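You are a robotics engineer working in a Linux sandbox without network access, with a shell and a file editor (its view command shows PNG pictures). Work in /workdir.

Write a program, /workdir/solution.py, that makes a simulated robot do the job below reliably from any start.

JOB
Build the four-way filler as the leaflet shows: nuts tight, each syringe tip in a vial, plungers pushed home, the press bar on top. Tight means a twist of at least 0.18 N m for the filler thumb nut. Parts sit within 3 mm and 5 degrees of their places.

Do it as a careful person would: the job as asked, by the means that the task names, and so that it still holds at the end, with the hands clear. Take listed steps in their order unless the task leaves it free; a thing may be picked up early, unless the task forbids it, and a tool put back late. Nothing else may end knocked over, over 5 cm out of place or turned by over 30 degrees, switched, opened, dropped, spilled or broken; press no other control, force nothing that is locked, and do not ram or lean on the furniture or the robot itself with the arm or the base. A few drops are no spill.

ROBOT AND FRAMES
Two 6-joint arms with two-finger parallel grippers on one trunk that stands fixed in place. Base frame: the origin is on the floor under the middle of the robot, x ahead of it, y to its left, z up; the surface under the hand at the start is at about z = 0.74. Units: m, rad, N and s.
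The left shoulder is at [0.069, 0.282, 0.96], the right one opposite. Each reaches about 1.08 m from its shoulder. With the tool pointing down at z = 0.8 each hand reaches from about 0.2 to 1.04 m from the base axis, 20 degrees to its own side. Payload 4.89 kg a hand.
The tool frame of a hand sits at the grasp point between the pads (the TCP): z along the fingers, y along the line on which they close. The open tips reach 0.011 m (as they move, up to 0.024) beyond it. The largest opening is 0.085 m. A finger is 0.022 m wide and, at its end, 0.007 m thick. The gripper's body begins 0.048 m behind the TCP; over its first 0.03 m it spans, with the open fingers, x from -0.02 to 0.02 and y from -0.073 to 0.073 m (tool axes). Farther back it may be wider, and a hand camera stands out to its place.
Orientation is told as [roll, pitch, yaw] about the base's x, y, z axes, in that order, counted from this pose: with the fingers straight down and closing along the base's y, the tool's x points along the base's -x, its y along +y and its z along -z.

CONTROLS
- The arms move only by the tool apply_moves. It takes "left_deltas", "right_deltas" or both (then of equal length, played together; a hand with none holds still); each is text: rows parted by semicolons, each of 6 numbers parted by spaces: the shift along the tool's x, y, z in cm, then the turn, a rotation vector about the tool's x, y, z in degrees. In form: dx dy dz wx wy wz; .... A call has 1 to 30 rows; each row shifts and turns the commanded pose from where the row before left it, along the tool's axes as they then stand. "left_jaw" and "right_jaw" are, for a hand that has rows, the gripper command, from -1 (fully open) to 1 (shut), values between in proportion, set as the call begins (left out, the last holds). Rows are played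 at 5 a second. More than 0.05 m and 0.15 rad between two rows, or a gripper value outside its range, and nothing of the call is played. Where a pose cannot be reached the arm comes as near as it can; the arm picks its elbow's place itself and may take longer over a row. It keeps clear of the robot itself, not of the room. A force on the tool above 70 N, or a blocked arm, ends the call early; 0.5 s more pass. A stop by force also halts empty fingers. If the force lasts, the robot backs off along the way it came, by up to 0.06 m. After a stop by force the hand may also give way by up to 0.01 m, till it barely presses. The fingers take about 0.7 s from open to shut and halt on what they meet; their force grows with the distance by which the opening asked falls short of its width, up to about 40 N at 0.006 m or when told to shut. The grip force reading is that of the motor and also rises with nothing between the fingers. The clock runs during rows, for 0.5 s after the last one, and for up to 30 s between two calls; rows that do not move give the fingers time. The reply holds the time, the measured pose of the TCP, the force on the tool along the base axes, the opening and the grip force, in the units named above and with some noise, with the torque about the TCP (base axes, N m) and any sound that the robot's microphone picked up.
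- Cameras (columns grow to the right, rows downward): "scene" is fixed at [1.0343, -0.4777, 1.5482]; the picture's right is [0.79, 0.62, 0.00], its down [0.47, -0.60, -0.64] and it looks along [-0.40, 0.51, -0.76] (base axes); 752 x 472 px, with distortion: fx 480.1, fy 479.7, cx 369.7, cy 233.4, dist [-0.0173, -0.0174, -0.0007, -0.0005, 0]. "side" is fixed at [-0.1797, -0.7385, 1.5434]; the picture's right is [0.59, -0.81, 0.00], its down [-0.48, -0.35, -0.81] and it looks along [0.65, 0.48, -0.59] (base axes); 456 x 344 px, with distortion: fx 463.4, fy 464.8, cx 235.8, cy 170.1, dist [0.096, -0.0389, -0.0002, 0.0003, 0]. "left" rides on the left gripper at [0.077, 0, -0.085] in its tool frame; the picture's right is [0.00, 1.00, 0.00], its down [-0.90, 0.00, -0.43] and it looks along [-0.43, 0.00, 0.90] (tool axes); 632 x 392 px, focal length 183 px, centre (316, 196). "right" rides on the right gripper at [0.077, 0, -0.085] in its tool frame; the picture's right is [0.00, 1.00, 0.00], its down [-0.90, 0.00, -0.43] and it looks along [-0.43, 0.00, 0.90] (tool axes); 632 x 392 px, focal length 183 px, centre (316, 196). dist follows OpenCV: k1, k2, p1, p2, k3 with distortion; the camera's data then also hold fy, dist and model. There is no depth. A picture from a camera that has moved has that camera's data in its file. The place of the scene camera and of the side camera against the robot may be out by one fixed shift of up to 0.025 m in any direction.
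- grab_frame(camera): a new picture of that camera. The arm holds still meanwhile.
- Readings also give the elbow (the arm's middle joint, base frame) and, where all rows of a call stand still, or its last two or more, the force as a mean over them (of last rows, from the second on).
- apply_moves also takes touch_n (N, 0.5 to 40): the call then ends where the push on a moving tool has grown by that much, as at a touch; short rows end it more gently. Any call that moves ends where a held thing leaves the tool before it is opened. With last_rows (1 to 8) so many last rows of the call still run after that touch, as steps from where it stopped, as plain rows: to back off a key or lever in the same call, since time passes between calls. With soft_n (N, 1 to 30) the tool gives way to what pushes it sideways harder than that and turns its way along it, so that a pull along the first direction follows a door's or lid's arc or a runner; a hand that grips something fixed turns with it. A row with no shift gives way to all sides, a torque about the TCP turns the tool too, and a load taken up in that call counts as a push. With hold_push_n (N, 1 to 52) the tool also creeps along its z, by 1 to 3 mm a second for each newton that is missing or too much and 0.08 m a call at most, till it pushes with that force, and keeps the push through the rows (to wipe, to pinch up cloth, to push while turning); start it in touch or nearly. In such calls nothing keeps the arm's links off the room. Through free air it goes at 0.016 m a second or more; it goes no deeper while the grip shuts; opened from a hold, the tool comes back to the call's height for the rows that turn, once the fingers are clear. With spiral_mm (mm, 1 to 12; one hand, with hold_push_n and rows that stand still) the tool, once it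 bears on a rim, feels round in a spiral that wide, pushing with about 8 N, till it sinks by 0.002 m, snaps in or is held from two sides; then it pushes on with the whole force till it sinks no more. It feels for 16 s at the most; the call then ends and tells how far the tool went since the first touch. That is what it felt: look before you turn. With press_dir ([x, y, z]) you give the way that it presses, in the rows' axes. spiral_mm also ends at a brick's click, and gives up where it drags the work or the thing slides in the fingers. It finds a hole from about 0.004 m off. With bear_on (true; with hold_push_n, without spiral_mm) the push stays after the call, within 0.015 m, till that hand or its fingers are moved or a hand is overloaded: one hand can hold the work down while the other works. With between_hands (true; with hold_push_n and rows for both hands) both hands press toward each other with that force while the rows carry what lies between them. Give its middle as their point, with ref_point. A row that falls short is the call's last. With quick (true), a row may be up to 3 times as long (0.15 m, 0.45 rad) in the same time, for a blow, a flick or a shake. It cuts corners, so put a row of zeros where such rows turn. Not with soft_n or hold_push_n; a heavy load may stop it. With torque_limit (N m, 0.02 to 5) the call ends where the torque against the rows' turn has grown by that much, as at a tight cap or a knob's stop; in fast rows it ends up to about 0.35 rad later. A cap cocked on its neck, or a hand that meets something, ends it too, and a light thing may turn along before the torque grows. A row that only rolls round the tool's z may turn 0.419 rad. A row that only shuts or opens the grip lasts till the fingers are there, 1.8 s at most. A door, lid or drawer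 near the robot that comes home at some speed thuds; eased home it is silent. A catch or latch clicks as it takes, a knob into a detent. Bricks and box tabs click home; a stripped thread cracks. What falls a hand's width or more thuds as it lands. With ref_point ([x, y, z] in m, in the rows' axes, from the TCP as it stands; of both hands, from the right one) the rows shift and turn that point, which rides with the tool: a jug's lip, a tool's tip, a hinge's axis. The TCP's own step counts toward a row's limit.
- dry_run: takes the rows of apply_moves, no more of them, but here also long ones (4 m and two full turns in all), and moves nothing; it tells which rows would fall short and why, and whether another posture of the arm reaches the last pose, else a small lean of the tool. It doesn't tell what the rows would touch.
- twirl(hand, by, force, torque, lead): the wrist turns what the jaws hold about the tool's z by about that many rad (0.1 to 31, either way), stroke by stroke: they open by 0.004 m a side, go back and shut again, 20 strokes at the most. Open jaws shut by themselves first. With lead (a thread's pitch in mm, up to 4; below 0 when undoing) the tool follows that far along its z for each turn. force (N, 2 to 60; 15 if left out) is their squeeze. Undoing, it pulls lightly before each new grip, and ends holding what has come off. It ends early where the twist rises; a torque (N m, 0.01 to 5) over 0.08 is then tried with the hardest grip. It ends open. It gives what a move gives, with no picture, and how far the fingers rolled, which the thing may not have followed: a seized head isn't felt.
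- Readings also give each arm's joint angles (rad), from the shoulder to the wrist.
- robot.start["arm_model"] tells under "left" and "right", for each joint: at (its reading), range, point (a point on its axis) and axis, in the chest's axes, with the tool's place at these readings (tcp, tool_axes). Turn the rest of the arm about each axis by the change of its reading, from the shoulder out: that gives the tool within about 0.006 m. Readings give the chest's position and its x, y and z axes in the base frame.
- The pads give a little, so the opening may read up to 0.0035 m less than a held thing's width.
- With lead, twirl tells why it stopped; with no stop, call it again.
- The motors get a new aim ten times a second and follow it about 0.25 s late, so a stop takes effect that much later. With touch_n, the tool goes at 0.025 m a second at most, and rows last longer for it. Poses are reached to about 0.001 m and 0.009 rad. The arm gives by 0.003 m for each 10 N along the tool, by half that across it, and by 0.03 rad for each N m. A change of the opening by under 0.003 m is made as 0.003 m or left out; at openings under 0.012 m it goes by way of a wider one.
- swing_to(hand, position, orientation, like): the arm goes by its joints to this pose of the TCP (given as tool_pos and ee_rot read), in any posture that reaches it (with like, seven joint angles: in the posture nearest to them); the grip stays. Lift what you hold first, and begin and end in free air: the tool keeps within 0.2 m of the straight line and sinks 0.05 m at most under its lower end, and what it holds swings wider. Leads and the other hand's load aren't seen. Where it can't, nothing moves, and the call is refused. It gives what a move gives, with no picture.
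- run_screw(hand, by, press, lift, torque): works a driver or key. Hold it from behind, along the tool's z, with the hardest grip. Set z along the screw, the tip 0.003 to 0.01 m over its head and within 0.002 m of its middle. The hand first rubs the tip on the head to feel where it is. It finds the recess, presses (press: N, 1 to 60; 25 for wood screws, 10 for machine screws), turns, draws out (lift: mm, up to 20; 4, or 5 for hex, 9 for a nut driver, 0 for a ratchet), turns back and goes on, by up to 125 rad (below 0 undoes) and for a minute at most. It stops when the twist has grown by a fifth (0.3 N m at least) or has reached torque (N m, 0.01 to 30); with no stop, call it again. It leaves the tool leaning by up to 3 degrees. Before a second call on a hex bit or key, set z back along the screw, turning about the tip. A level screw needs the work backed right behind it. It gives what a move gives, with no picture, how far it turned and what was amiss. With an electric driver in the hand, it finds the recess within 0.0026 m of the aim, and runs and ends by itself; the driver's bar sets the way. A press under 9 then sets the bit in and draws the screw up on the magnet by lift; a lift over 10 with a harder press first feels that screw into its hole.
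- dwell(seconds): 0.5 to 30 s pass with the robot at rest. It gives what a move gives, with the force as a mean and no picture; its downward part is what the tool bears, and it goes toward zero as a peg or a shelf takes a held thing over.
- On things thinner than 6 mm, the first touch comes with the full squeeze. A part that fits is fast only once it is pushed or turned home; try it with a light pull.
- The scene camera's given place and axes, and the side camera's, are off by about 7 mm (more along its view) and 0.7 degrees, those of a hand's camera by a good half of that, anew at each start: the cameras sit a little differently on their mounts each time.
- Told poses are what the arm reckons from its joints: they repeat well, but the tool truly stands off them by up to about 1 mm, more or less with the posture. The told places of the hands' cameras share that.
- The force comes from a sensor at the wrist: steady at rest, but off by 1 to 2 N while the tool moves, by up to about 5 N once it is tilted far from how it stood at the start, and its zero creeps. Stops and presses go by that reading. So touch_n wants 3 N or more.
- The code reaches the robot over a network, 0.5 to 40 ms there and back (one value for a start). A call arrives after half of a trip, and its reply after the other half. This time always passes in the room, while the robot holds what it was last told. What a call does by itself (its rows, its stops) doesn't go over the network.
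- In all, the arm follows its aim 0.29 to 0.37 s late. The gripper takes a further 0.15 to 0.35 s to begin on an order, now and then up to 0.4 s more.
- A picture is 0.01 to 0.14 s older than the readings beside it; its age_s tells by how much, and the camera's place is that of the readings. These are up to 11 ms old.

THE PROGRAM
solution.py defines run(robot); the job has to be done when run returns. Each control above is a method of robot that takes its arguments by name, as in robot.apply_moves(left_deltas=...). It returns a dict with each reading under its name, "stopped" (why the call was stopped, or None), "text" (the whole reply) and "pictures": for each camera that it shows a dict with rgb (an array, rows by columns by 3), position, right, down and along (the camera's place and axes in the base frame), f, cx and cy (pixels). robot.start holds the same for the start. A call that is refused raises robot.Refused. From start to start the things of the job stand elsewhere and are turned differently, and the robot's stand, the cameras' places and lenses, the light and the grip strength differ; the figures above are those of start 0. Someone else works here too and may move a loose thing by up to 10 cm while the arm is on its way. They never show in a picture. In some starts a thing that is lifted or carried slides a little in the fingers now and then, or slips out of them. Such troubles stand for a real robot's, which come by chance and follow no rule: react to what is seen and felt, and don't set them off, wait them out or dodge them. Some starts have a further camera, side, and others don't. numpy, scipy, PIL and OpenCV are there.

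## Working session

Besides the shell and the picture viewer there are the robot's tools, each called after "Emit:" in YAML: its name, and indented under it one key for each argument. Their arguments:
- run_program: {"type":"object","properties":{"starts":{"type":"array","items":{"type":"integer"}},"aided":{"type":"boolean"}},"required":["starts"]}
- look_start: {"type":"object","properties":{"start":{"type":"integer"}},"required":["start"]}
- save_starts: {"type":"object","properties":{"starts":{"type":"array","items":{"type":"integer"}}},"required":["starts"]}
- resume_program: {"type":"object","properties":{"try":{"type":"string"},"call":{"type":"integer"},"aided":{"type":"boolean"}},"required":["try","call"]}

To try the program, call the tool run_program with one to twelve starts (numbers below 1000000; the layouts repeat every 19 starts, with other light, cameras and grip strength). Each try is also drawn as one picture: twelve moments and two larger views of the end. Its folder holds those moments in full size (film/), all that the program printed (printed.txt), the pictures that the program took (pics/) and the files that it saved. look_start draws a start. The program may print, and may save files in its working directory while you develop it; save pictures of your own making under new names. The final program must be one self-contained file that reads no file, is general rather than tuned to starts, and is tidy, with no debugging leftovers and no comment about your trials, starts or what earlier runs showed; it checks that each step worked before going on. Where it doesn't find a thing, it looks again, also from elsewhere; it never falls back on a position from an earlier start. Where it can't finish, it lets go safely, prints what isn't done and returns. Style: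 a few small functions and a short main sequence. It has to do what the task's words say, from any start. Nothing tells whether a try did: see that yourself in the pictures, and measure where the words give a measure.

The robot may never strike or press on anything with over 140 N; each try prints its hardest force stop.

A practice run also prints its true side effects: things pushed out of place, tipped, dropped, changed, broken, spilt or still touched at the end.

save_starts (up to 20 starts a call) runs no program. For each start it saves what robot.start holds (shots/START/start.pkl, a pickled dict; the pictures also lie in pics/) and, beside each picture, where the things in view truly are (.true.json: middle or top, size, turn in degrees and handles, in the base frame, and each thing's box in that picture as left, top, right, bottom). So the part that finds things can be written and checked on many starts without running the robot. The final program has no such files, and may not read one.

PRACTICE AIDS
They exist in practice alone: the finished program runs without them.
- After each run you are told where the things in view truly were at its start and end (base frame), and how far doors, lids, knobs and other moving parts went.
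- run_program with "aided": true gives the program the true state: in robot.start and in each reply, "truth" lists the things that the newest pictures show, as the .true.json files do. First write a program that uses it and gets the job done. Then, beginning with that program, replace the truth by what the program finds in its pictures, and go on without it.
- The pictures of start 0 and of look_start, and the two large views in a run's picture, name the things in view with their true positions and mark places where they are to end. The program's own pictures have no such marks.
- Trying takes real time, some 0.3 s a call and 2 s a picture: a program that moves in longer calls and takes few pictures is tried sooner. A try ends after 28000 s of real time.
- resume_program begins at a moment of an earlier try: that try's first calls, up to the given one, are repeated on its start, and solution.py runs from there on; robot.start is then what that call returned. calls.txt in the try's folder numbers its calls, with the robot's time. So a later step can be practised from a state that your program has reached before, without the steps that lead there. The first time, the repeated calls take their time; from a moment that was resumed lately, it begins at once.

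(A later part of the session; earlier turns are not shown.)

```bash
cd /workdir && ls && wc -l src/*.py && cat src/e_job.py
```

```text
build.sh
pics
runs
shots
solution.py
src
start0
tmp
  189 src/a_motion.py
  143 src/b_shapes.py
  389 src/c_vision.py
  264 src/d_plan.py
  469 src/e_job.py
 1454 total
# ------------------------------------------------------------------ the bench

class Bench:
    """What is known of the table, and the hands that work at it."""

    def __init__(self, robot):
        self.hands = [Hand(robot, "left"), Hand(robot, "right")]
        self.things, self.base, self.top = [], None, None
        self.racks, self.felt = np.full((2, *GRID), TABLE, np.float32)
        self.calibrated = False
        self.part = self.seat = None        # the part in work and the seat meant for it
        self.phantoms = []                  # finds that a closer look did not bear out
        self.balked = []                    # tool poses by the part in work that the hand did not get down to

    @property
    def mounted(self):
        return [thing for thing in self.things if thing.seat is not None]

    def vacant(self):
        """The kinds and seats that are still to be filled, in the leaflet's order."""
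        return [(kind, frame((place / 1000, 0, kind.level))) for kind in PARTS
                for place in kind.places[sum(thing.kind is kind and thing.done for thing in self.things):]]

    def relief(self, *without):
        gone = [*without, *(hand.load for hand in self.hands)]
        return Relief([thing for thing in self.things if thing not in gone], self.racks, self.felt, self.balked)

    def forget_bumps(self):
        self.felt[:], self.balked = TABLE, []

    def rise(self, hand):
        hand.move(self.relief().clear(hand, hand.aim[None])[0])

    def go(self, hand, goal):
        """Brings a hand over a pose, as low as is safe, once the other one is out of the way."""
        relief = self.relief()
        for other in self.hands:
            if other is not hand and apart(other.pose, other.home) > 0.02:
                other.move(*relief.route(other, other.home))
        hand.move(*relief.route(hand, goal))

    def look_around(self, point, count, hands):
        """Close views of a point, by the nearest of the hands."""
        hand = min(hands, key=lambda hand: abs(point[1] - 0.42 * hand.side) + 0.1 * (apart(hand.pose, hand.home) < 0.02))
        hand.opening, views = 0.085, []
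        for tool in viewpoints(self.relief(), hand, point, count):
            self.go(hand, tool)
            views.append(hand.look())
        return views

    def scan(self, aside):
        """Views of the whole table from above, from places so far nearer, lower and more to the side."""
        views = []
        for hand in self.hands:
            hand.opening = 0.085
            stations = [(x, y) for y, order in ((0.48, 1), (0.28, -1), (0.08, 1)) for x in (0.5, 0.69, 0.89)[::order]]
            for x, y in stations:
                self.go(hand, frame((x - aside, (y + aside) * hand.side, 1.035 - aside), pitch=-15 * (x > 0.8)) @ DOWN)
                views.append(hand.look())
        return views

    def survey(self):
        """Finds everything that is not mounted yet; looks closely where the part in work was last."""
        close = self.trace(self.part) if self.part else []
        for aside in (0, 0.09, 0.045):
            views = close + self.scan(aside)
            self.identify(views)
            if not self.calibrated:
                self.calibrate()
                self.identify(views)
            if sum(thing.kind in PARTS for thing in self.things) == sum(len(kind.places) for kind in PARTS):
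                break

    def trace(self, part):
        """Close views of where a part was last; notes whether it has ended in its seat."""
        home = self.base.pose @ self.seat
        near = apart(part.pose, home) < 0.015
        part.pose = home if near else shifted(part.pose, z=-max(headroom(self.relief(part), part), 0))
        views = self.look_around(part.middle, 3, self.hands)
        part.seat = self.seat if near and in_seat(views, part.kind, home) else None
        return views

    def calibrate(self):
        """Learns how each hand's camera sits, from close views of the base."""
        for hand in self.hands:
            views = self.look_around(self.base.middle, 5, [hand])
            self.base.pose, support = fit(views, BASE, self.base.pose, LEVEL, reach=6, hands=[hand])
            if support < 0.7:
                raise Setback("the base is not where it was")
        self.calibrated = True

    def identify(self, views):
        """Makes a new list of the things on the table from views of all of it."""
        def account(*things):
            self.things += things
            for view in views:
                view.cover(self.things)

        mounted, self.things = self.mounted, []
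        account()
        self.top, bare = find_table(views)
        account(find_leaflet(views, self.top, bare))
        pose = max(search(views, BASE, 0), key=lambda one: one[0])[1]
        if not self.calibrated:
            self.base = Thing(BASE, fit(views, BASE, pose, LEVEL, reach=6, hands=self.hands)[0])
        self.things += [self.base, *mounted]
        pose = pose @ frame(yaw=180 * (pose[:3, 0] @ self.base.pose[:3, 0] < 0))
        if self.calibrated and norm(untwist(inv(pose) @ self.base.pose) * (1, 1, 1, 0, 0, 0.1)) > 0.005:
            self.shift_base(pose)
        account()
        for kind in (PLATE, BAR, UPRIGHT, PLUNGER, BARREL, NUT, VIAL):
            account(*self.find(views, kind, len(kind.places) - sum(thing.kind is kind for thing in mounted)))
        self.racks = find_racks(views)
        for thing in self.things:
            if thing.kind is PLATE and thing.seat is None:      # it hides its tray
                fill(self.top, cells(carry(thing.pose, PLATE.points)), 0)

    def find(self, views, kind, count):
        """So many loose parts of a kind: as they are supplied and, failing that, fallen."""
        if not count:
            return []
        found = search(views, kind, count)
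        troubled = self.part and self.part.kind is kind and self.part.seat is None
        if troubled:
            found.append(refine(views, kind, self.part.pose))
        if troubled or len(likeliest(kind, found, count, self.phantoms)) < count:
            found += self.fallen(views, kind, count, self.things, IN_REACH)
        return likeliest(kind, found, count, self.phantoms)

    def fallen(self, views, kind, count, others, area):
        """Candidates for parts that have fallen on the table, the base or the plate."""
        found = []
        for board in [thing for thing in self.mounted if thing.kind is PLATE] + [self.base]:
            for view in views:
                view.cover(others, board)
            floor = carry(board.pose, board.kind.points)[:, 2].max() - TABLE
            found += search(views, kind, 0, area & around(board, 0.02), floor)
        for view in views:
            view.cover(others)
        return found + search(views, kind, count, area, 0)

    def examine(self, part):
        """Finds how a part lies, from several sides."""
        views = self.look_around(part.middle, 3, self.hands)
        area = around(part, 0.11)
        found = self.fallen(views, part.kind, -1, [thing for thing in self.things if thing is not part], area)
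        found += [refine(views, part.kind, part.pose), *search(views, part.kind, -1, area)]
        found = likeliest(part.kind, found, 1, [])
        if not found:
            self.phantoms.append(part)
            raise Setback(f"the {part.kind.name} is not where it was")
        part.pose = found[0].pose

    def shift_base(self, pose):
        self.base.pose = pose
        for thing in self.mounted:
            thing.pose = pose @ thing.seat

    def track_base(self, view, load):
        """Follows the filler in a close view, by its plate once that is on."""
        guide = next((thing for thing in self.mounted if thing.kind is PLATE), self.base)
        view.hide([load] + [thing for thing in self.mounted if thing.middle[2] > guide.middle[2] or thing.kind is BARREL])
        if len(outline(view, guide.kind, guide.pose)[0]) < 25:
            return
        pose, support = fit([view], guide.kind, guide.pose, LEVEL, reach=4)
        if support < 0.4:
            raise Setback("the base is not where it was")
        self.shift_base(blend(guide.pose, pose) @ inv(guide.pose) @ self.base.pose)


# ------------------------------------------------------------------ handling

LATTICE = sorted((np.array([i + j / 2, j * 0.866]) for i, j in product(range(-5, 6), repeat=2)), key=norm)[:55]
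PADS = frame((0, 0, 0.015))


def descend(bench, hand, part, tool):
    """Lowers the open fingers around a part; notes where they meet something."""
    hand.move(shifted(tool, z=hand.aim[2, 3] - tool[2, 3]))
    if hand.lower(tool, 5, slow=0.003) > 0.003:
        for finger in gripper(hand.gap)[:2]:
            corners = carry(hand.pose, finger)
            fill(bench.felt, cells(corners), corners[:, 2].min() + 0.002)
        bench.balked.append(tool)
        raise Setback(f"the hand met something over the {part.kind.name}")


def pick(bench, part, grip, leeway=0.012):
    """Takes hold of a part, after a last look at it."""
    hand = grip.hand
    hand.opening = grip.width + leeway
    bench.go(hand, grip.start @ grip.tool)
    score, pose = refine([hand.look()], part.kind, grip.start, level=True)
    if score < 0.5 or apart(pose, grip.start) > 0.012:
        raise Setback(f"the {part.kind.name} is not where it was")
    part.pose = blend(grip.start, pose)
    tool = part.pose @ grip.tool
    descend(bench, hand, part, tool)
    hand.set_jaws(0)
    if not -0.004 < hand.gap - grip.width < 0.0025:
        bench.phantoms += [part] * (hand.gap < 0.003)
        hand.set_jaws(grip.width + leeway)
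        raise Setback(f"the fingers did not close on the {part.kind.name}")
    askew = untwist(inv(hand.pose @ PADS) @ tool @ PADS) * (1, 0, 1, 0, 1, 0)
    hand.load, hand.origin, hand.hold = part, part.pose, PADS @ twist(askew) @ inv(grip.tool @ PADS)


def release(bench, hand, leeways=(0.03, 0.016)):
    """Opens the fingers as wide as there is room for."""
    near = widened(bench.relief().all, 0.002)
    roomy = [more for more in leeways if depth(near, carry(hand.pose, hand_skin(round(1000 * (hand.gap + more))))) < 0]
    part, hand.load = hand.load, None
    part.pose = hand.pose @ hand.hold
    hand.set_jaws(hand.gap + max(roomy, default=0.008 if leeways else 0.005))


def see_load(hand, view):
    """Finds whether the part sits otherwise in the fingers than it was taken."""
    kind, start = hand.load.kind, hand.pose @ hand.hold
    pose, support = fit([view], kind, start, IN_HAND, hand.pose @ PADS)
    shift = norm(Thing(kind, pose).middle - Thing(kind, start).middle)
    if support > 0.6 and (kind is PLUNGER or lean(hand.origin) > 5 or shift > 0.003):
        hand.hold = inv(hand.pose) @ pose
    hand.load.pose = hand.pose @ hand.hold


def probe(hand, tool, clearance):
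    """Steps over to a tool pose at which the part would meet the seat's rim; returns how high over it it stops."""
    over = max(tool[2, 3] + 0.003, hand.aim[2, 3] + clearance)
    hand.move(shifted(hand.aim, z=over - hand.aim[2, 3]), shifted(tool, z=over - tool[2, 3]))
    return hand.lower(shifted(tool, z=-0.0045), 3, slow=0.012 + hand.load.kind.slide) - 0.0045


def peck(hand, goal, entry, play):
    """Feels for the seat around the pose in which the part would be home; returns the tool pose for that."""
    hold = hand.hold
    for offset in LATTICE:
        height = probe(hand, shifted(goal, *offset * play, entry) @ inv(hold), 0.002 * offset.any())
        if height > 0.003:
            slide = probe(hand, shifted(goal, *0.005 * goal[:2, 0], entry) @ inv(hold), min(entry, 0.02) + 0.003)
            if not -0.003 < slide < 0.045:
                raise Setback(f"something is in the way of the {hand.load.kind.name}")
            hold = hand.hold = inv(hand.pose) @ shifted(hand.pose @ hold, z=-slide)
            height = probe(hand, shifted(goal, *offset * play, entry) @ inv(hold), 0.002)
        if height < -0.003:
            return shifted(goal, *offset * play) @ inv(hold)
    raise Setback(f"the {hand.load.kind.name} did not go into its seat")


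def insert(bench, part, grip):
    """Carries the part over its seat, feels it in and lets go."""
    hand, kind, goal = grip.hand, part.kind, inv(bench.base.pose) @ grip.goal
    bench.go(hand, grip.goal @ inv(hand.hold))
    view = hand.look()
    see_load(hand, view)
    if kind is not PLATE:
        bench.track_base(view, part)
    tool = peck(hand, bench.base.pose @ goal, kind.entry, kind.play)
    if hand.lower(shifted(tool, z=grip.short or -0.007), 6, slow=0.011) < 0.003 and not grip.short:
        raise Setback(f"there is no seat under the {kind.name}")
    release(bench, hand)
    part.pose, part.seat = bench.base.pose @ bench.seat, bench.seat


def set_down(bench, hand, pose):
    """Puts what the hand holds on the table or into a rack."""
    kind = hand.load.kind
    bench.go(hand, pose @ inv(hand.hold))
    see_load(hand, hand.look())
    racked = standing(kind, pose) and pose[2, 3] > TABLE + 0.003
    tool = peck(hand, pose, 0.026, 0.001) if racked else pose @ inv(hand.hold)
    hand.lower(shifted(tool, z=-0.005), 3, slow=0.009 + kind.slide)
    release(bench, hand)
    bench.rise(hand)


def let_go(bench):
    """Puts back what a hand still holds, or else down on a free spot, and lifts the hands clear."""
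    for hand in bench.hands:
        with suppress(Setback):
            if hand.load:
                set_down(bench, hand, hand.origin)
        with suppress(Setback):
            if hand.load:
                kind, held = hand.load.kind, hand.pose @ hand.hold
                spot = next(free_spots(bench.relief(), bench.top, kind, held[:2, 3]))
                set_down(bench, hand, shifted(held, *spot - held[:2, 3], -hover(kind, held)))
        with suppress(Setback):
            if hand.load:
                release(bench, hand)
            bench.rise(hand)


def press(hand, plunger):
    """Pushes a plunger home with the shut fingertips."""
    top = plunger.pose[:3, 3] + (0, 0, PLUNGER.points[:, 2].max())
    tip = np.array([np.clip(-0.07 * hand.aim[2, 0], -0.011, 0.011), 0, fingertip(0)])
    tool = shifted(hand.aim, *(top - carry(hand.aim, tip[None])[0]))
    hand.snapped = False
    hand.move(shifted(hand.aim, z=tool[2, 3] + 0.02 - hand.aim[2, 3]))
    hand.set_jaws(0)
    hand.move(shifted(tool, z=0.02))
    proud = hand.lower(shifted(tool, z=-0.006), 4, slow=0.011) - 0.006
    for force in (20, 35, 50):
        if proud < -0.003 or hand.snapped:
            break
        hand.play([hand.aim] * 8, hold_push_n=force, press_dir=list(-hand.aim[2, :3]))
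        proud = hand.pose[2, 3] - tool[2, 3]
    hand.move(shifted(hand.pose, z=0.02))
    hand.aim = hand.pose
    if not -0.003 < proud < 0.002:
        raise Setback("the plunger is not home")


def tighten(bench, hand, nut):
    """Runs a nut that sits on its stud down the thread till it is tight."""
    hand.set_jaws(0.036)
    hand.move(shifted(hand.aim, *(nut.pose[:2, 3] - hand.aim[:2, 3])))
    for _ in range(6):
        hand.call(hand.robot.twirl, hand=hand.name, by=31, force=15, torque=0.25, lead=1.0)
        hand.opening = hand.gap
        if "twist" in hand.stopped:
            nut.pose, nut.seat = shifted(nut.pose, z=-0.006), shifted(nut.seat, z=-0.006)
            return bench.rise(hand)
    raise Setback("the nut did not get tight")


def drag_base(bench):
    """Draws the base nearer where the arms could not turn the nuts on it."""
    for _ in range(6):
        if shortfall(bench.base.pose) < 0.003 or any(thing.kind is UPRIGHT for thing in bench.mounted):
            return
        grip = plan_drag(bench.relief(bench.base, *bench.mounted), bench.top, bench.hands, bench.base.pose)
        if grip is None:
            return
        hand = grip.hand
        pick(bench, bench.base, grip, leeway=0.005)
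        try:
            hand.move(shifted(hand.aim, z=0.0005))
            hand.move(grip.goal @ inv(hand.hold), step=0.008)
            hand.play([hand.aim] * 4, soft_n=1)
        finally:
            if hand.load:
                release(bench, hand, ())
        bench.shift_base(bench.base.pose)
        bench.rise(hand)
        views = bench.look_around(bench.base.middle, 3, [hand])
        pose = max(search(views, BASE, -1), key=lambda one: one[0])[1]
        bench.shift_base(pose @ frame(yaw=180 * (pose[:3, 0] @ bench.base.pose[:3, 0] < 0)))


def nudge(bench, part):
    """Draws a fallen part away from what hems it in; returns whether that could be done."""
    found = plan_nudge(bench.relief(part), bench.top, bench.hands, part)
    if found:
        hand, tool, way = found
        hand.opening = ASTRIDE
        bench.go(hand, tool)
        hand.lower(shifted(tool, z=-0.012), 3, slow=0.015)
        hand.move(shifted(hand.aim, *way), step=0.004, hold_push_n=6, press_dir=list(-hand.aim[2, :3]))
        hand.aim, part.pose = hand.pose, shifted(part.pose, *way)
        bench.rise(hand)
        bench.forget_bumps()
    return bool(found)


def choose(bench, kind):
    """The loose part of a kind that is nearest to the seat and can be gripped, and the grip."""
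    goal = bench.base.pose @ bench.seat
    loose = [thing for thing in bench.things if thing.kind is kind and thing.seat is None]
    for part in sorted(loose, key=lambda thing: (thing is not bench.part, apart(thing.pose, goal))):
        bench.part = part
        for nudges in range(4):
            if not standing(kind, part.pose):
                bench.examine(part)
            grip = plan(bench.relief(part), bench.top, bench.hands, part, goal)
            hemmed_in = (grip is None or len(bench.balked) > 1) and not standing(kind, part.pose)
            if nudges == 3 or not (hemmed_in and nudge(bench, part)):
                break
        if grip:
            return part, grip
    bench.felt[:], bench.phantoms = TABLE, []
    raise Setback(f"no {kind.name} is within reach" if loose else f"no {kind.name} is to be seen")


def check(bench, hand, part):
    """Lifts the hand off a part that it has mounted and sees that the part stays behind."""
    bench.rise(hand)
    if not in_seat([hand.look()], part.kind, part.pose):
        bench.trace(part)
    if part.seat is None:
        raise Setback(f"the {part.kind.name} did not stay in its seat")


def fetch(bench, kind):
    """Brings a part into its seat, by way of the table where it needs a new grip; returns the hand that did it."""
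    for _ in range(4):
        part, grip = choose(bench, kind)
        pick(bench, part, grip)
        if grip.seated:
            insert(bench, part, grip)
            return grip.hand
        set_down(bench, grip.hand, grip.goal)
    raise Setback(f"no grip takes the {kind.name} to its seat")


def return_to(bench, part):
    """Brings a hand back to a part that is in its seat already."""
    grip = plan(bench.relief(part), bench.top, bench.hands, part, part.pose)
    if grip is None:
        raise Setback(f"the {part.kind.name} is out of reach")
    hand, tool = grip.hand, grip.start @ grip.tool
    hand.opening = grip.width + 0.01
    bench.go(hand, tool)
    descend(bench, hand, part, tool)
    return hand


def square(bench, plunger):
    """Turns a syringe by its plunger till the barrel's flange lies across the plate."""
    barrel = shifted(plunger.pose, z=BARREL.level - PLUNGER.level)
    for _ in range(8):
        turn = flange_turn(bench.look_around(Thing(FLANGE, barrel).middle, 4, bench.hands), barrel)
        if abs(turn) < 2.2:
            return
        hand = return_to(bench, plunger)
        hand.set_jaws(0)
        hand.move(barrel @ frame(yaw=np.clip(-turn, -20, 20)) @ inv(barrel) @ hand.aim, step=0.005)
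        hand.set_jaws(0.028)
        bench.rise(hand)
    print("A syringe is left turned in its hole.")


def mount(bench, kind, seat):
    """Fills one seat, unless a part has ended there already, and makes the part fast."""
    bench.seat = seat
    if kind is BAR and all(hover(BAR, thing.pose) < PLATE.level for thing in bench.things if thing.kind is BAR):
        for plunger in [thing for thing in bench.mounted if thing.kind is PLUNGER]:
            square(bench, plunger)
    hand = None if bench.part and bench.part.seat is not None else fetch(bench, kind)
    if kind is NUT:
        tighten(bench, hand or return_to(bench, bench.part), bench.part)
    elif kind is PLUNGER:
        press(hand or return_to(bench, bench.part), bench.part)
    elif hand:
        check(bench, hand, bench.part)
    bench.part.done, bench.part = True, None
    bench.forget_bumps()


def run(robot):
    bench = Bench(robot)
    setbacks = 0
    while bench.vacant() and setbacks < 10:
        try:
            bench.survey()
            for kind, seat in bench.vacant():
                drag_base(bench)
                mount(bench, kind, seat)
                setbacks = 0
        except Setback as setback:
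            print("Setback:", setback)
            setbacks += 1
            let_go(bench)
    for hand in bench.hands:
        with suppress(Setback):
            bench.go(hand, hand.home)
    if bench.vacant():
        print("Not mounted:", ", ".join(kind.name for kind, _ in bench.vacant()))
```

```bash
cd /workdir && cat src/d_plan.py
```

```text
# ------------------------------------------------------------------ planning

ASTRIDE = 0.008     # the opening at which the fingertips ride on a round part


def widened(heights, margin):
    size = 2 * round(margin / CELL) + 1
    return cv2.dilate(heights, cv2.getStructuringElement(cv2.MORPH_ELLIPSE if size < 20 else cv2.MORPH_RECT, (size, size)))


def look_up(chart, points):
    column, row = np.moveaxis(np.clip(cells(points) + 0.5, 0, np.subtract(GRID[::-1], 1)).astype(int), -1, 0)
    return chart[row, column]


def depth(heights, points):
    """How far the deepest of each set of points lies under a height map."""
    return (look_up(heights, points) - points[..., 2]).max(-1)


@lru_cache(None)
def hand_skin(millimetres):
    *small, palm, camera = gripper(millimetres / 1000)
    return np.vstack([skin(solid, 0.012) for solid in small] + [skin(palm, 0.025), skin(camera, 0.02)])


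@lru_cache(None)
def thing_skin(kind):
    return np.vstack([skin(solid, 0.01) for solid in kind.solids + kind.extras])


class Relief:
    """Height maps of what stands on the table, with margins for the fingers, for travel and for the arm."""

    def __init__(self, things, racks, felt, balked=()):
        self.balked, slices = balked, []
        for thing in things:
            for solid in thing.kind.solids + thing.kind.extras:
                points = carry(thing.pose, skin(solid, np.ptp(solid, axis=0).max() / 16))
                levels = np.linspace(points[:, 2].min(), points[:, 2].max(), 13)
                slices += [(high, cells(points[points[:, 2] >= low])) for low, high in zip(levels, levels[1:])]
        self.hard = np.full(GRID, TABLE, np.float32)
        for z, points in sorted(slices, key=lambda one: one[0]):
            fill(self.hard, points, max(z, TABLE))
        self.hard = np.maximum(self.hard, felt)
        self.all = np.maximum(self.hard, racks)
        self.soft = [(4, self.all), (2, widened(self.all, 0.004)), (1, widened(self.all, 0.01))]
        self.travel = np.maximum(widened(self.all, 0.016), TABLE + 0.035) + 0.012
        self.links = widened(self.hard, 0.05) + 0.065

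    def rate(self, side, tools, gap, rise, slack=0.0):
        """The cost of tool poses that are entered from above, and how far each has to stop short."""
        costs, short = np.full(len(tools), np.inf), np.zeros(len(tools))
        tilt, skew = np.degrees(np.arccos(np.clip(-tools[:, 2, 2], -1, 1))), abs(tools[:, 2, 1])
        open_ = np.flatnonzero((tilt < 62) & (skew < 0.45))
        open_ = open_[overreach(side, tools[open_]) + overreach(side, shifted(tools[open_], z=rise)) == 0]
        open_ = open_[depth(self.hard, carry(tools[open_], gripper(gap)[0])) < slack]
        spare, roll, links = posture(side, shifted(tools[open_], z=rise))
        points = carry(tools[open_], hand_skin(round(1000 * gap)))
        lift = np.maximum(depth(self.hard, points) + (0.002 if slack else 0.001), 0)
        cost = (tilt[open_] / 22) ** 2 + (skew[open_] / 0.2) ** 2 + ramp(spare, 0.015, 0) + ramp(abs(roll), 2.4, 3)
        cost += 4 * lift / max(slack, 0.001)
        for weight, heights in self.soft:
            cost += weight * np.sqrt(ramp(depth(heights, points) - lift, 0, 0.012))
        for tool in self.balked:
            cost += 12 * ramp(norm((tools[open_] - tool) * (1, 1, 1, 20), axis=(1, 2)), 0.8, 0.3)
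        costs[open_] = np.where((lift <= slack) & (depth(self.links, links) + rise < 0), cost, np.inf)
        short[open_] = lift
        return costs, short

    def clear(self, hand, tools):
        """The tool poses, each raised till the hand and its load are well over everything."""
        lifts = [depth(self.travel, carry(tools, hand_skin(round(1000 * gap)))) for gap in (hand.gap, hand.opening)]
        lifts.append(depth(self.links, posture(hand.side, tools)[2]))
        if hand.load:
            kind = hand.load.kind
            lifts.append(depth(self.travel, carry(tools @ hand.hold, thing_skin(kind))) + kind.slide)
        tools = tools.copy()
        tools[:, 2, 3] += np.maximum(np.max(lifts, axis=0), 0)
        return tools

    def route(self, hand, goal):
        """Stops on a way over everything, from above the hand's pose to above the goal."""
        def drawn_in(pose, by):
            return shifted(pose, *by * unit(np.array([0.06, 0.3 * hand.side]) - pose[:2, 3]))

        ways = []
        for leave, arrive in product((0, 0.08, 0.16), repeat=2):
            stops = [drawn_in(hand.aim, leave), drawn_in(goal, arrive), goal]
            way = self.clear(hand, hand.path(*stops, step=0.011))
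            z = ndimage.maximum_filter1d(way[:, 2, 3], 5)
            way[:, 2, 3] = np.minimum(np.maximum.accumulate(z), np.maximum.accumulate(z[::-1])[::-1])
            ways.append((30 * overreach(hand.side, way).max() + way[:, 2, 3].max() + 0.002 * len(way), way))
        way = min(ways, key=lambda one: one[0])[1]
        above = self.clear(hand, goal[None])[0]
        return [shifted(hand.aim, z=max(way[0, 2, 3] - hand.aim[2, 3], 0))] * 2 + [*way[::3], way[-1], way[-1], above]


def headroom(relief, thing):
    """How far a thing can sink before it meets something."""
    return -depth(relief.hard, carry(thing.pose, thing_skin(thing.kind)))


@lru_cache(None)
def holds(kind):
    """The ways to hold a kind of thing: tool poses in its frame, the widths there, their costs and which are spares."""
    found = []
    pads = [(0.016, 0), (0.012, 0), (0.008, 0), (0.005, 0), (0.003, 0), (0.005, 0.006), (0.005, -0.006), (0.003, 0.008), (0.003, -0.008)]
    for (rank, (place, width)), tilt, (bite, aside) in product(enumerate(kind.pinches + kind.spares), range(-180, 180, 15), pads):
        tool = place @ frame(pitch=tilt) @ DOWN @ frame((aside, 0, bite - fingertip(width)))
        if bite <= kind.bite and (kind is BASE or carry(inv(tool), kind.points)[:, 2].min() > -0.055):
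            cost = min(rank, 1) * 1.5 + 1.5 * (kind.bite / bite - 1) ** 0.7 + 100 * abs(aside)
            found.append((tool, width, cost, rank >= len(kind.pinches)))
    return [np.array(column) for column in zip(*found)]


@dataclass
class Grip:
    """How a hand takes a thing from one pose and leaves it in another."""
    hand: Hand
    width: float
    tool: np.ndarray        # in the thing's frame
    start: np.ndarray
    goal: np.ndarray
    short: float            # how far over the goal it lets go
    seated: bool


def rate_holds(relief, hand, kind, pose, slack=0.0, seated=False):
    """For each hold of a thing in this pose: its cost, the best of its like poses, and how far it stops short."""
    tools, widths, own, spare = holds(kind)
    poses = np.array([pose @ frame(yaw=360 * turn / kind.turns) for turn in range(kind.turns)])
    costs, shorts = np.zeros((2, len(poses), len(tools)))
    rise = kind.entry + 0.02 if seated else 0.04
    for width in set(widths):
        some = widths == width
        placed = (poses[:, None] @ tools[some]).reshape(-1, 4, 4)
        rated = relief.rate(hand.side, placed, width + (0.008 if seated else 0.012), rise, slack)
        costs[:, some], shorts[:, some] = np.reshape(rated, (2, len(poses), -1))
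    if seated:
        costs[:, spare | ((kind is NUT) & (tools[:, 2, 2] > -0.999))] = np.inf
    best = costs.argmin(0)
    return costs.min(0) + own / 2, poses[best], shorts[best, np.arange(len(tools))]


def occupied(relief, top):
    """A height map that a thing on the table has to keep out of."""
    return widened(np.where(top, relief.all, 2 * TABLE).astype(np.float32), 0.006)


def openness(relief, top, enough):
    """A map of the room around each place on the table, less what it lies beyond easy reach."""
    free = (relief.all <= TABLE + 0.001) & (top > 0)
    room = CELL * (ndimage.distance_transform_edt(free) - ndimage.distance_transform_edt(~free))
    return np.minimum(room, enough) - np.maximum(REMOTE - 0.75, 0)


def free_spots(relief, top, kind, *points):
    """The roomiest places for a thing on the table near these points."""
    worth = openness(relief, top, np.ptp(kind.points, axis=0).max() / 2 + 0.04)
    for point in points:
        best = np.unravel_index((worth - 0.1 * norm(PLACES - point, axis=-1)).argmax(), GRID)
        yield PLACES[best]
        worth[norm(PLACES - PLACES[best], axis=-1) < 0.12] = -np.inf


def plan(relief, top, hands, part, seat):
    """The grip that takes a part to its seat or, where none does well, first to a better place on the table."""
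    kind = part.kind
    poses = [part.pose, seat]
    rated = [[rate_holds(relief, hand, kind, part.pose) for hand in hands],
             [rate_holds(relief, hand, kind, seat, kind.entry / 2, seated=True) for hand in hands]]

    def links():
        costs = np.array([np.concatenate([one[0] for one in both]) for both in rated])
        return np.array([(row + costs).min(1) for row in costs]), costs

    if links()[0][0, 1] > 22:
        taken = occupied(relief, top)
        for spot, (pitch, roll) in product(free_spots(relief, top, kind, *[part.pose[:2, 3], seat[:2, 3]] * 2), kind.rests):
            yaws = (0,) if pitch % 180 == 0 and kind.turns > 2 else range(0, 360, 45)
            laid = [frame((*spot, TABLE), yaw) @ resting(kind, pitch, roll) for yaw in yaws]
            poses += [pose for pose in laid if depth(taken, carry(pose, thing_skin(kind))) < 0.001]
        rated += [[rate_holds(relief, hand, kind, pose, 0.006) for hand in hands] for pose in poses[2:]]
    steps, costs = links()
    steps += 10
    total = steps[0] + shortest_path(steps, indices=1)
    total[0] = np.inf
    goal = total.argmin()
    if np.isinf(total[goal]):
        return None
    side, hold = divmod((costs[0] + costs[goal]).argmin(), costs.shape[1] // len(hands))
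    tools, widths, *_ = holds(kind)
    return Grip(hands[side], widths[hold], tools[hold], rated[0][side][1][hold], rated[goal][side][1][hold],
                rated[goal][side][2][hold], goal == 1)


def plan_nudge(relief, top, hands, part):
    """A hand, its pose with the fingertips astride a fallen part, and the way that draws the part into the open."""
    body, axis = carry(part.pose, skin(part.kind.solids[0], 0.005)), part.pose[:3, 2]
    angles = np.radians(range(0, 360, 15))
    ways = np.vstack([length * np.c_[np.cos(angles), np.sin(angles), 0 * angles] for length in (0.02, 0.04, 0.06)])
    room = openness(relief, top, 0.04)
    rooms = [look_up(room, body + share * ways[:, None]) for share in (0, 0.3, 0.6, 1)]
    gains = np.diff(np.mean(rooms, 2) + np.min(rooms, 2), axis=0)
    gains = (gains + np.minimum(gains, 0)).sum(0)
    crest = frame((*part.middle[:2], body[:, 2].max()), np.degrees(np.arctan2(axis[1], axis[0])))
    stances = np.array(list(product((0, 180), (-0.3, 0, 0.3), range(-40, 41, 20), (-15, 0, 15))))
    tools = np.array([crest @ frame(yaw=yaw) @ frame((along * np.ptp(body @ axis), 0, 0), 0, pitch, roll)
                      @ DOWN @ frame((0.011 * np.sign(pitch), 0, -fingertip(ASTRIDE))) for yaw, along, pitch, roll in stances])
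    for way in ways[np.argsort(-gains)[:(gains > 0.005).sum()]]:
        costs = [sum(relief.rate(hand.side, shifted(tools, *share * way), ASTRIDE, 0.04)[0] for share in (0, 0.5, 1))
                 + 10 * abs(stances[:, 1]) for hand in hands]
        side, stance = np.unravel_index(np.argmin(costs), np.shape(costs))
        if costs[side][stance] < 30:
            return hands[side], tools[stance], way
    return None


def shortfall(base):
    """How far the studs of a base in this pose lie beyond where an upright tool can turn their nuts."""
    tools = np.array([frame((base @ (x / 1000, 0, 0.215, 1))[:3]) @ DOWN for x in ENDS])
    return np.maximum(0.008 - np.maximum(posture(1, tools)[0], posture(-1, tools)[0]), 0).sum()


def plan_drag(relief, top, hands, base):
    """The grip on an end wall that draws the base best toward the robot."""
    tools, widths, own, _ = holds(BASE)
    taken = occupied(relief, top)
    outline_ = skin(box(260, 96, 2, 2), 0.005)
    options = []
    for end, angle, way in product((0, 180), np.radians(range(0, 360, 15)), (0.02, 0.035, 0.05, 0.07, 0.09)):
        start = base @ frame(yaw=end)
        pivot = frame((-0.09, 0, 0))
        moves = [start @ frame((share * way * np.cos(angle), 0, 0)) @ pivot
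                 @ frame(yaw=np.degrees(share * way * np.sin(angle) / 0.21)) @ inv(pivot) for share in (0.5, 1)]
        gain = shortfall(base) - shortfall(moves[1])
        if gain > 0 and depth(taken, carry(np.array(moves), outline_)).max() < 0:
            options.append((way - 5 * gain + 0.02 * (shortfall(moves[1]) > 0), start, moves[1]))
    for _, start, goal in sorted(options, key=lambda one: one[0]):
        costs = [own + sum(relief.rate(hand.side, pose @ tools, 0.024, 0.04)[0] for pose in (start, goal)) for hand in hands]
        side, hold = np.unravel_index(np.argmin(costs), np.shape(costs))
        if costs[side][hold] < 20:
            return Grip(hands[side], widths[hold], tools[hold], start, goal, 0, False)
    return None


def viewpoints(relief, hand, point, count):
    """Tool poses from which the hand's camera sees a point closely, from several sides."""
    inward = unit(np.array([0.06, 0.42 * hand.side]) - point[:2])
    ways = list(product(range(0, 360, 30), (0, 15, 30), (0, 0.04, 0.08, 0.12)))
    tools = relief.clear(hand, np.array([
        frame(point + (*(back * inward), 0.045)) @ twist([0, 0, 0, *np.radians(tilt) * inward[::-1] * (-1, 1), 0])
        @ frame(yaw=yaw) @ DOWN for yaw, tilt, back in ways]))
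    cameras = carry(tools, np.array([[0.077, 0, -0.085]]))[:, 0]
    seen = ((point - cameras)[:, None] @ tools[:, :3, :3])[:, 0]
    distance = norm(seen, axis=1)
    central = seen @ (-0.26, 0, 0.97) / distance
    costs = distance + 0.3 * ramp(central, 0.97, 0.75) + 0.001 * np.array(ways)[:, 1] + (overreach(hand.side, tools) > 0)
    chosen = []
    for _ in range(count):
        chosen.append(costs.argmin())
        costs += 0.2 * ramp(norm(cameras - cameras[chosen[-1]], axis=1), 0.16, 0)
    return sorted((tools[i] for i in chosen if overreach(hand.side, tools[i]) == 0), key=lambda tool: posture(hand.side, tool)[1])
```

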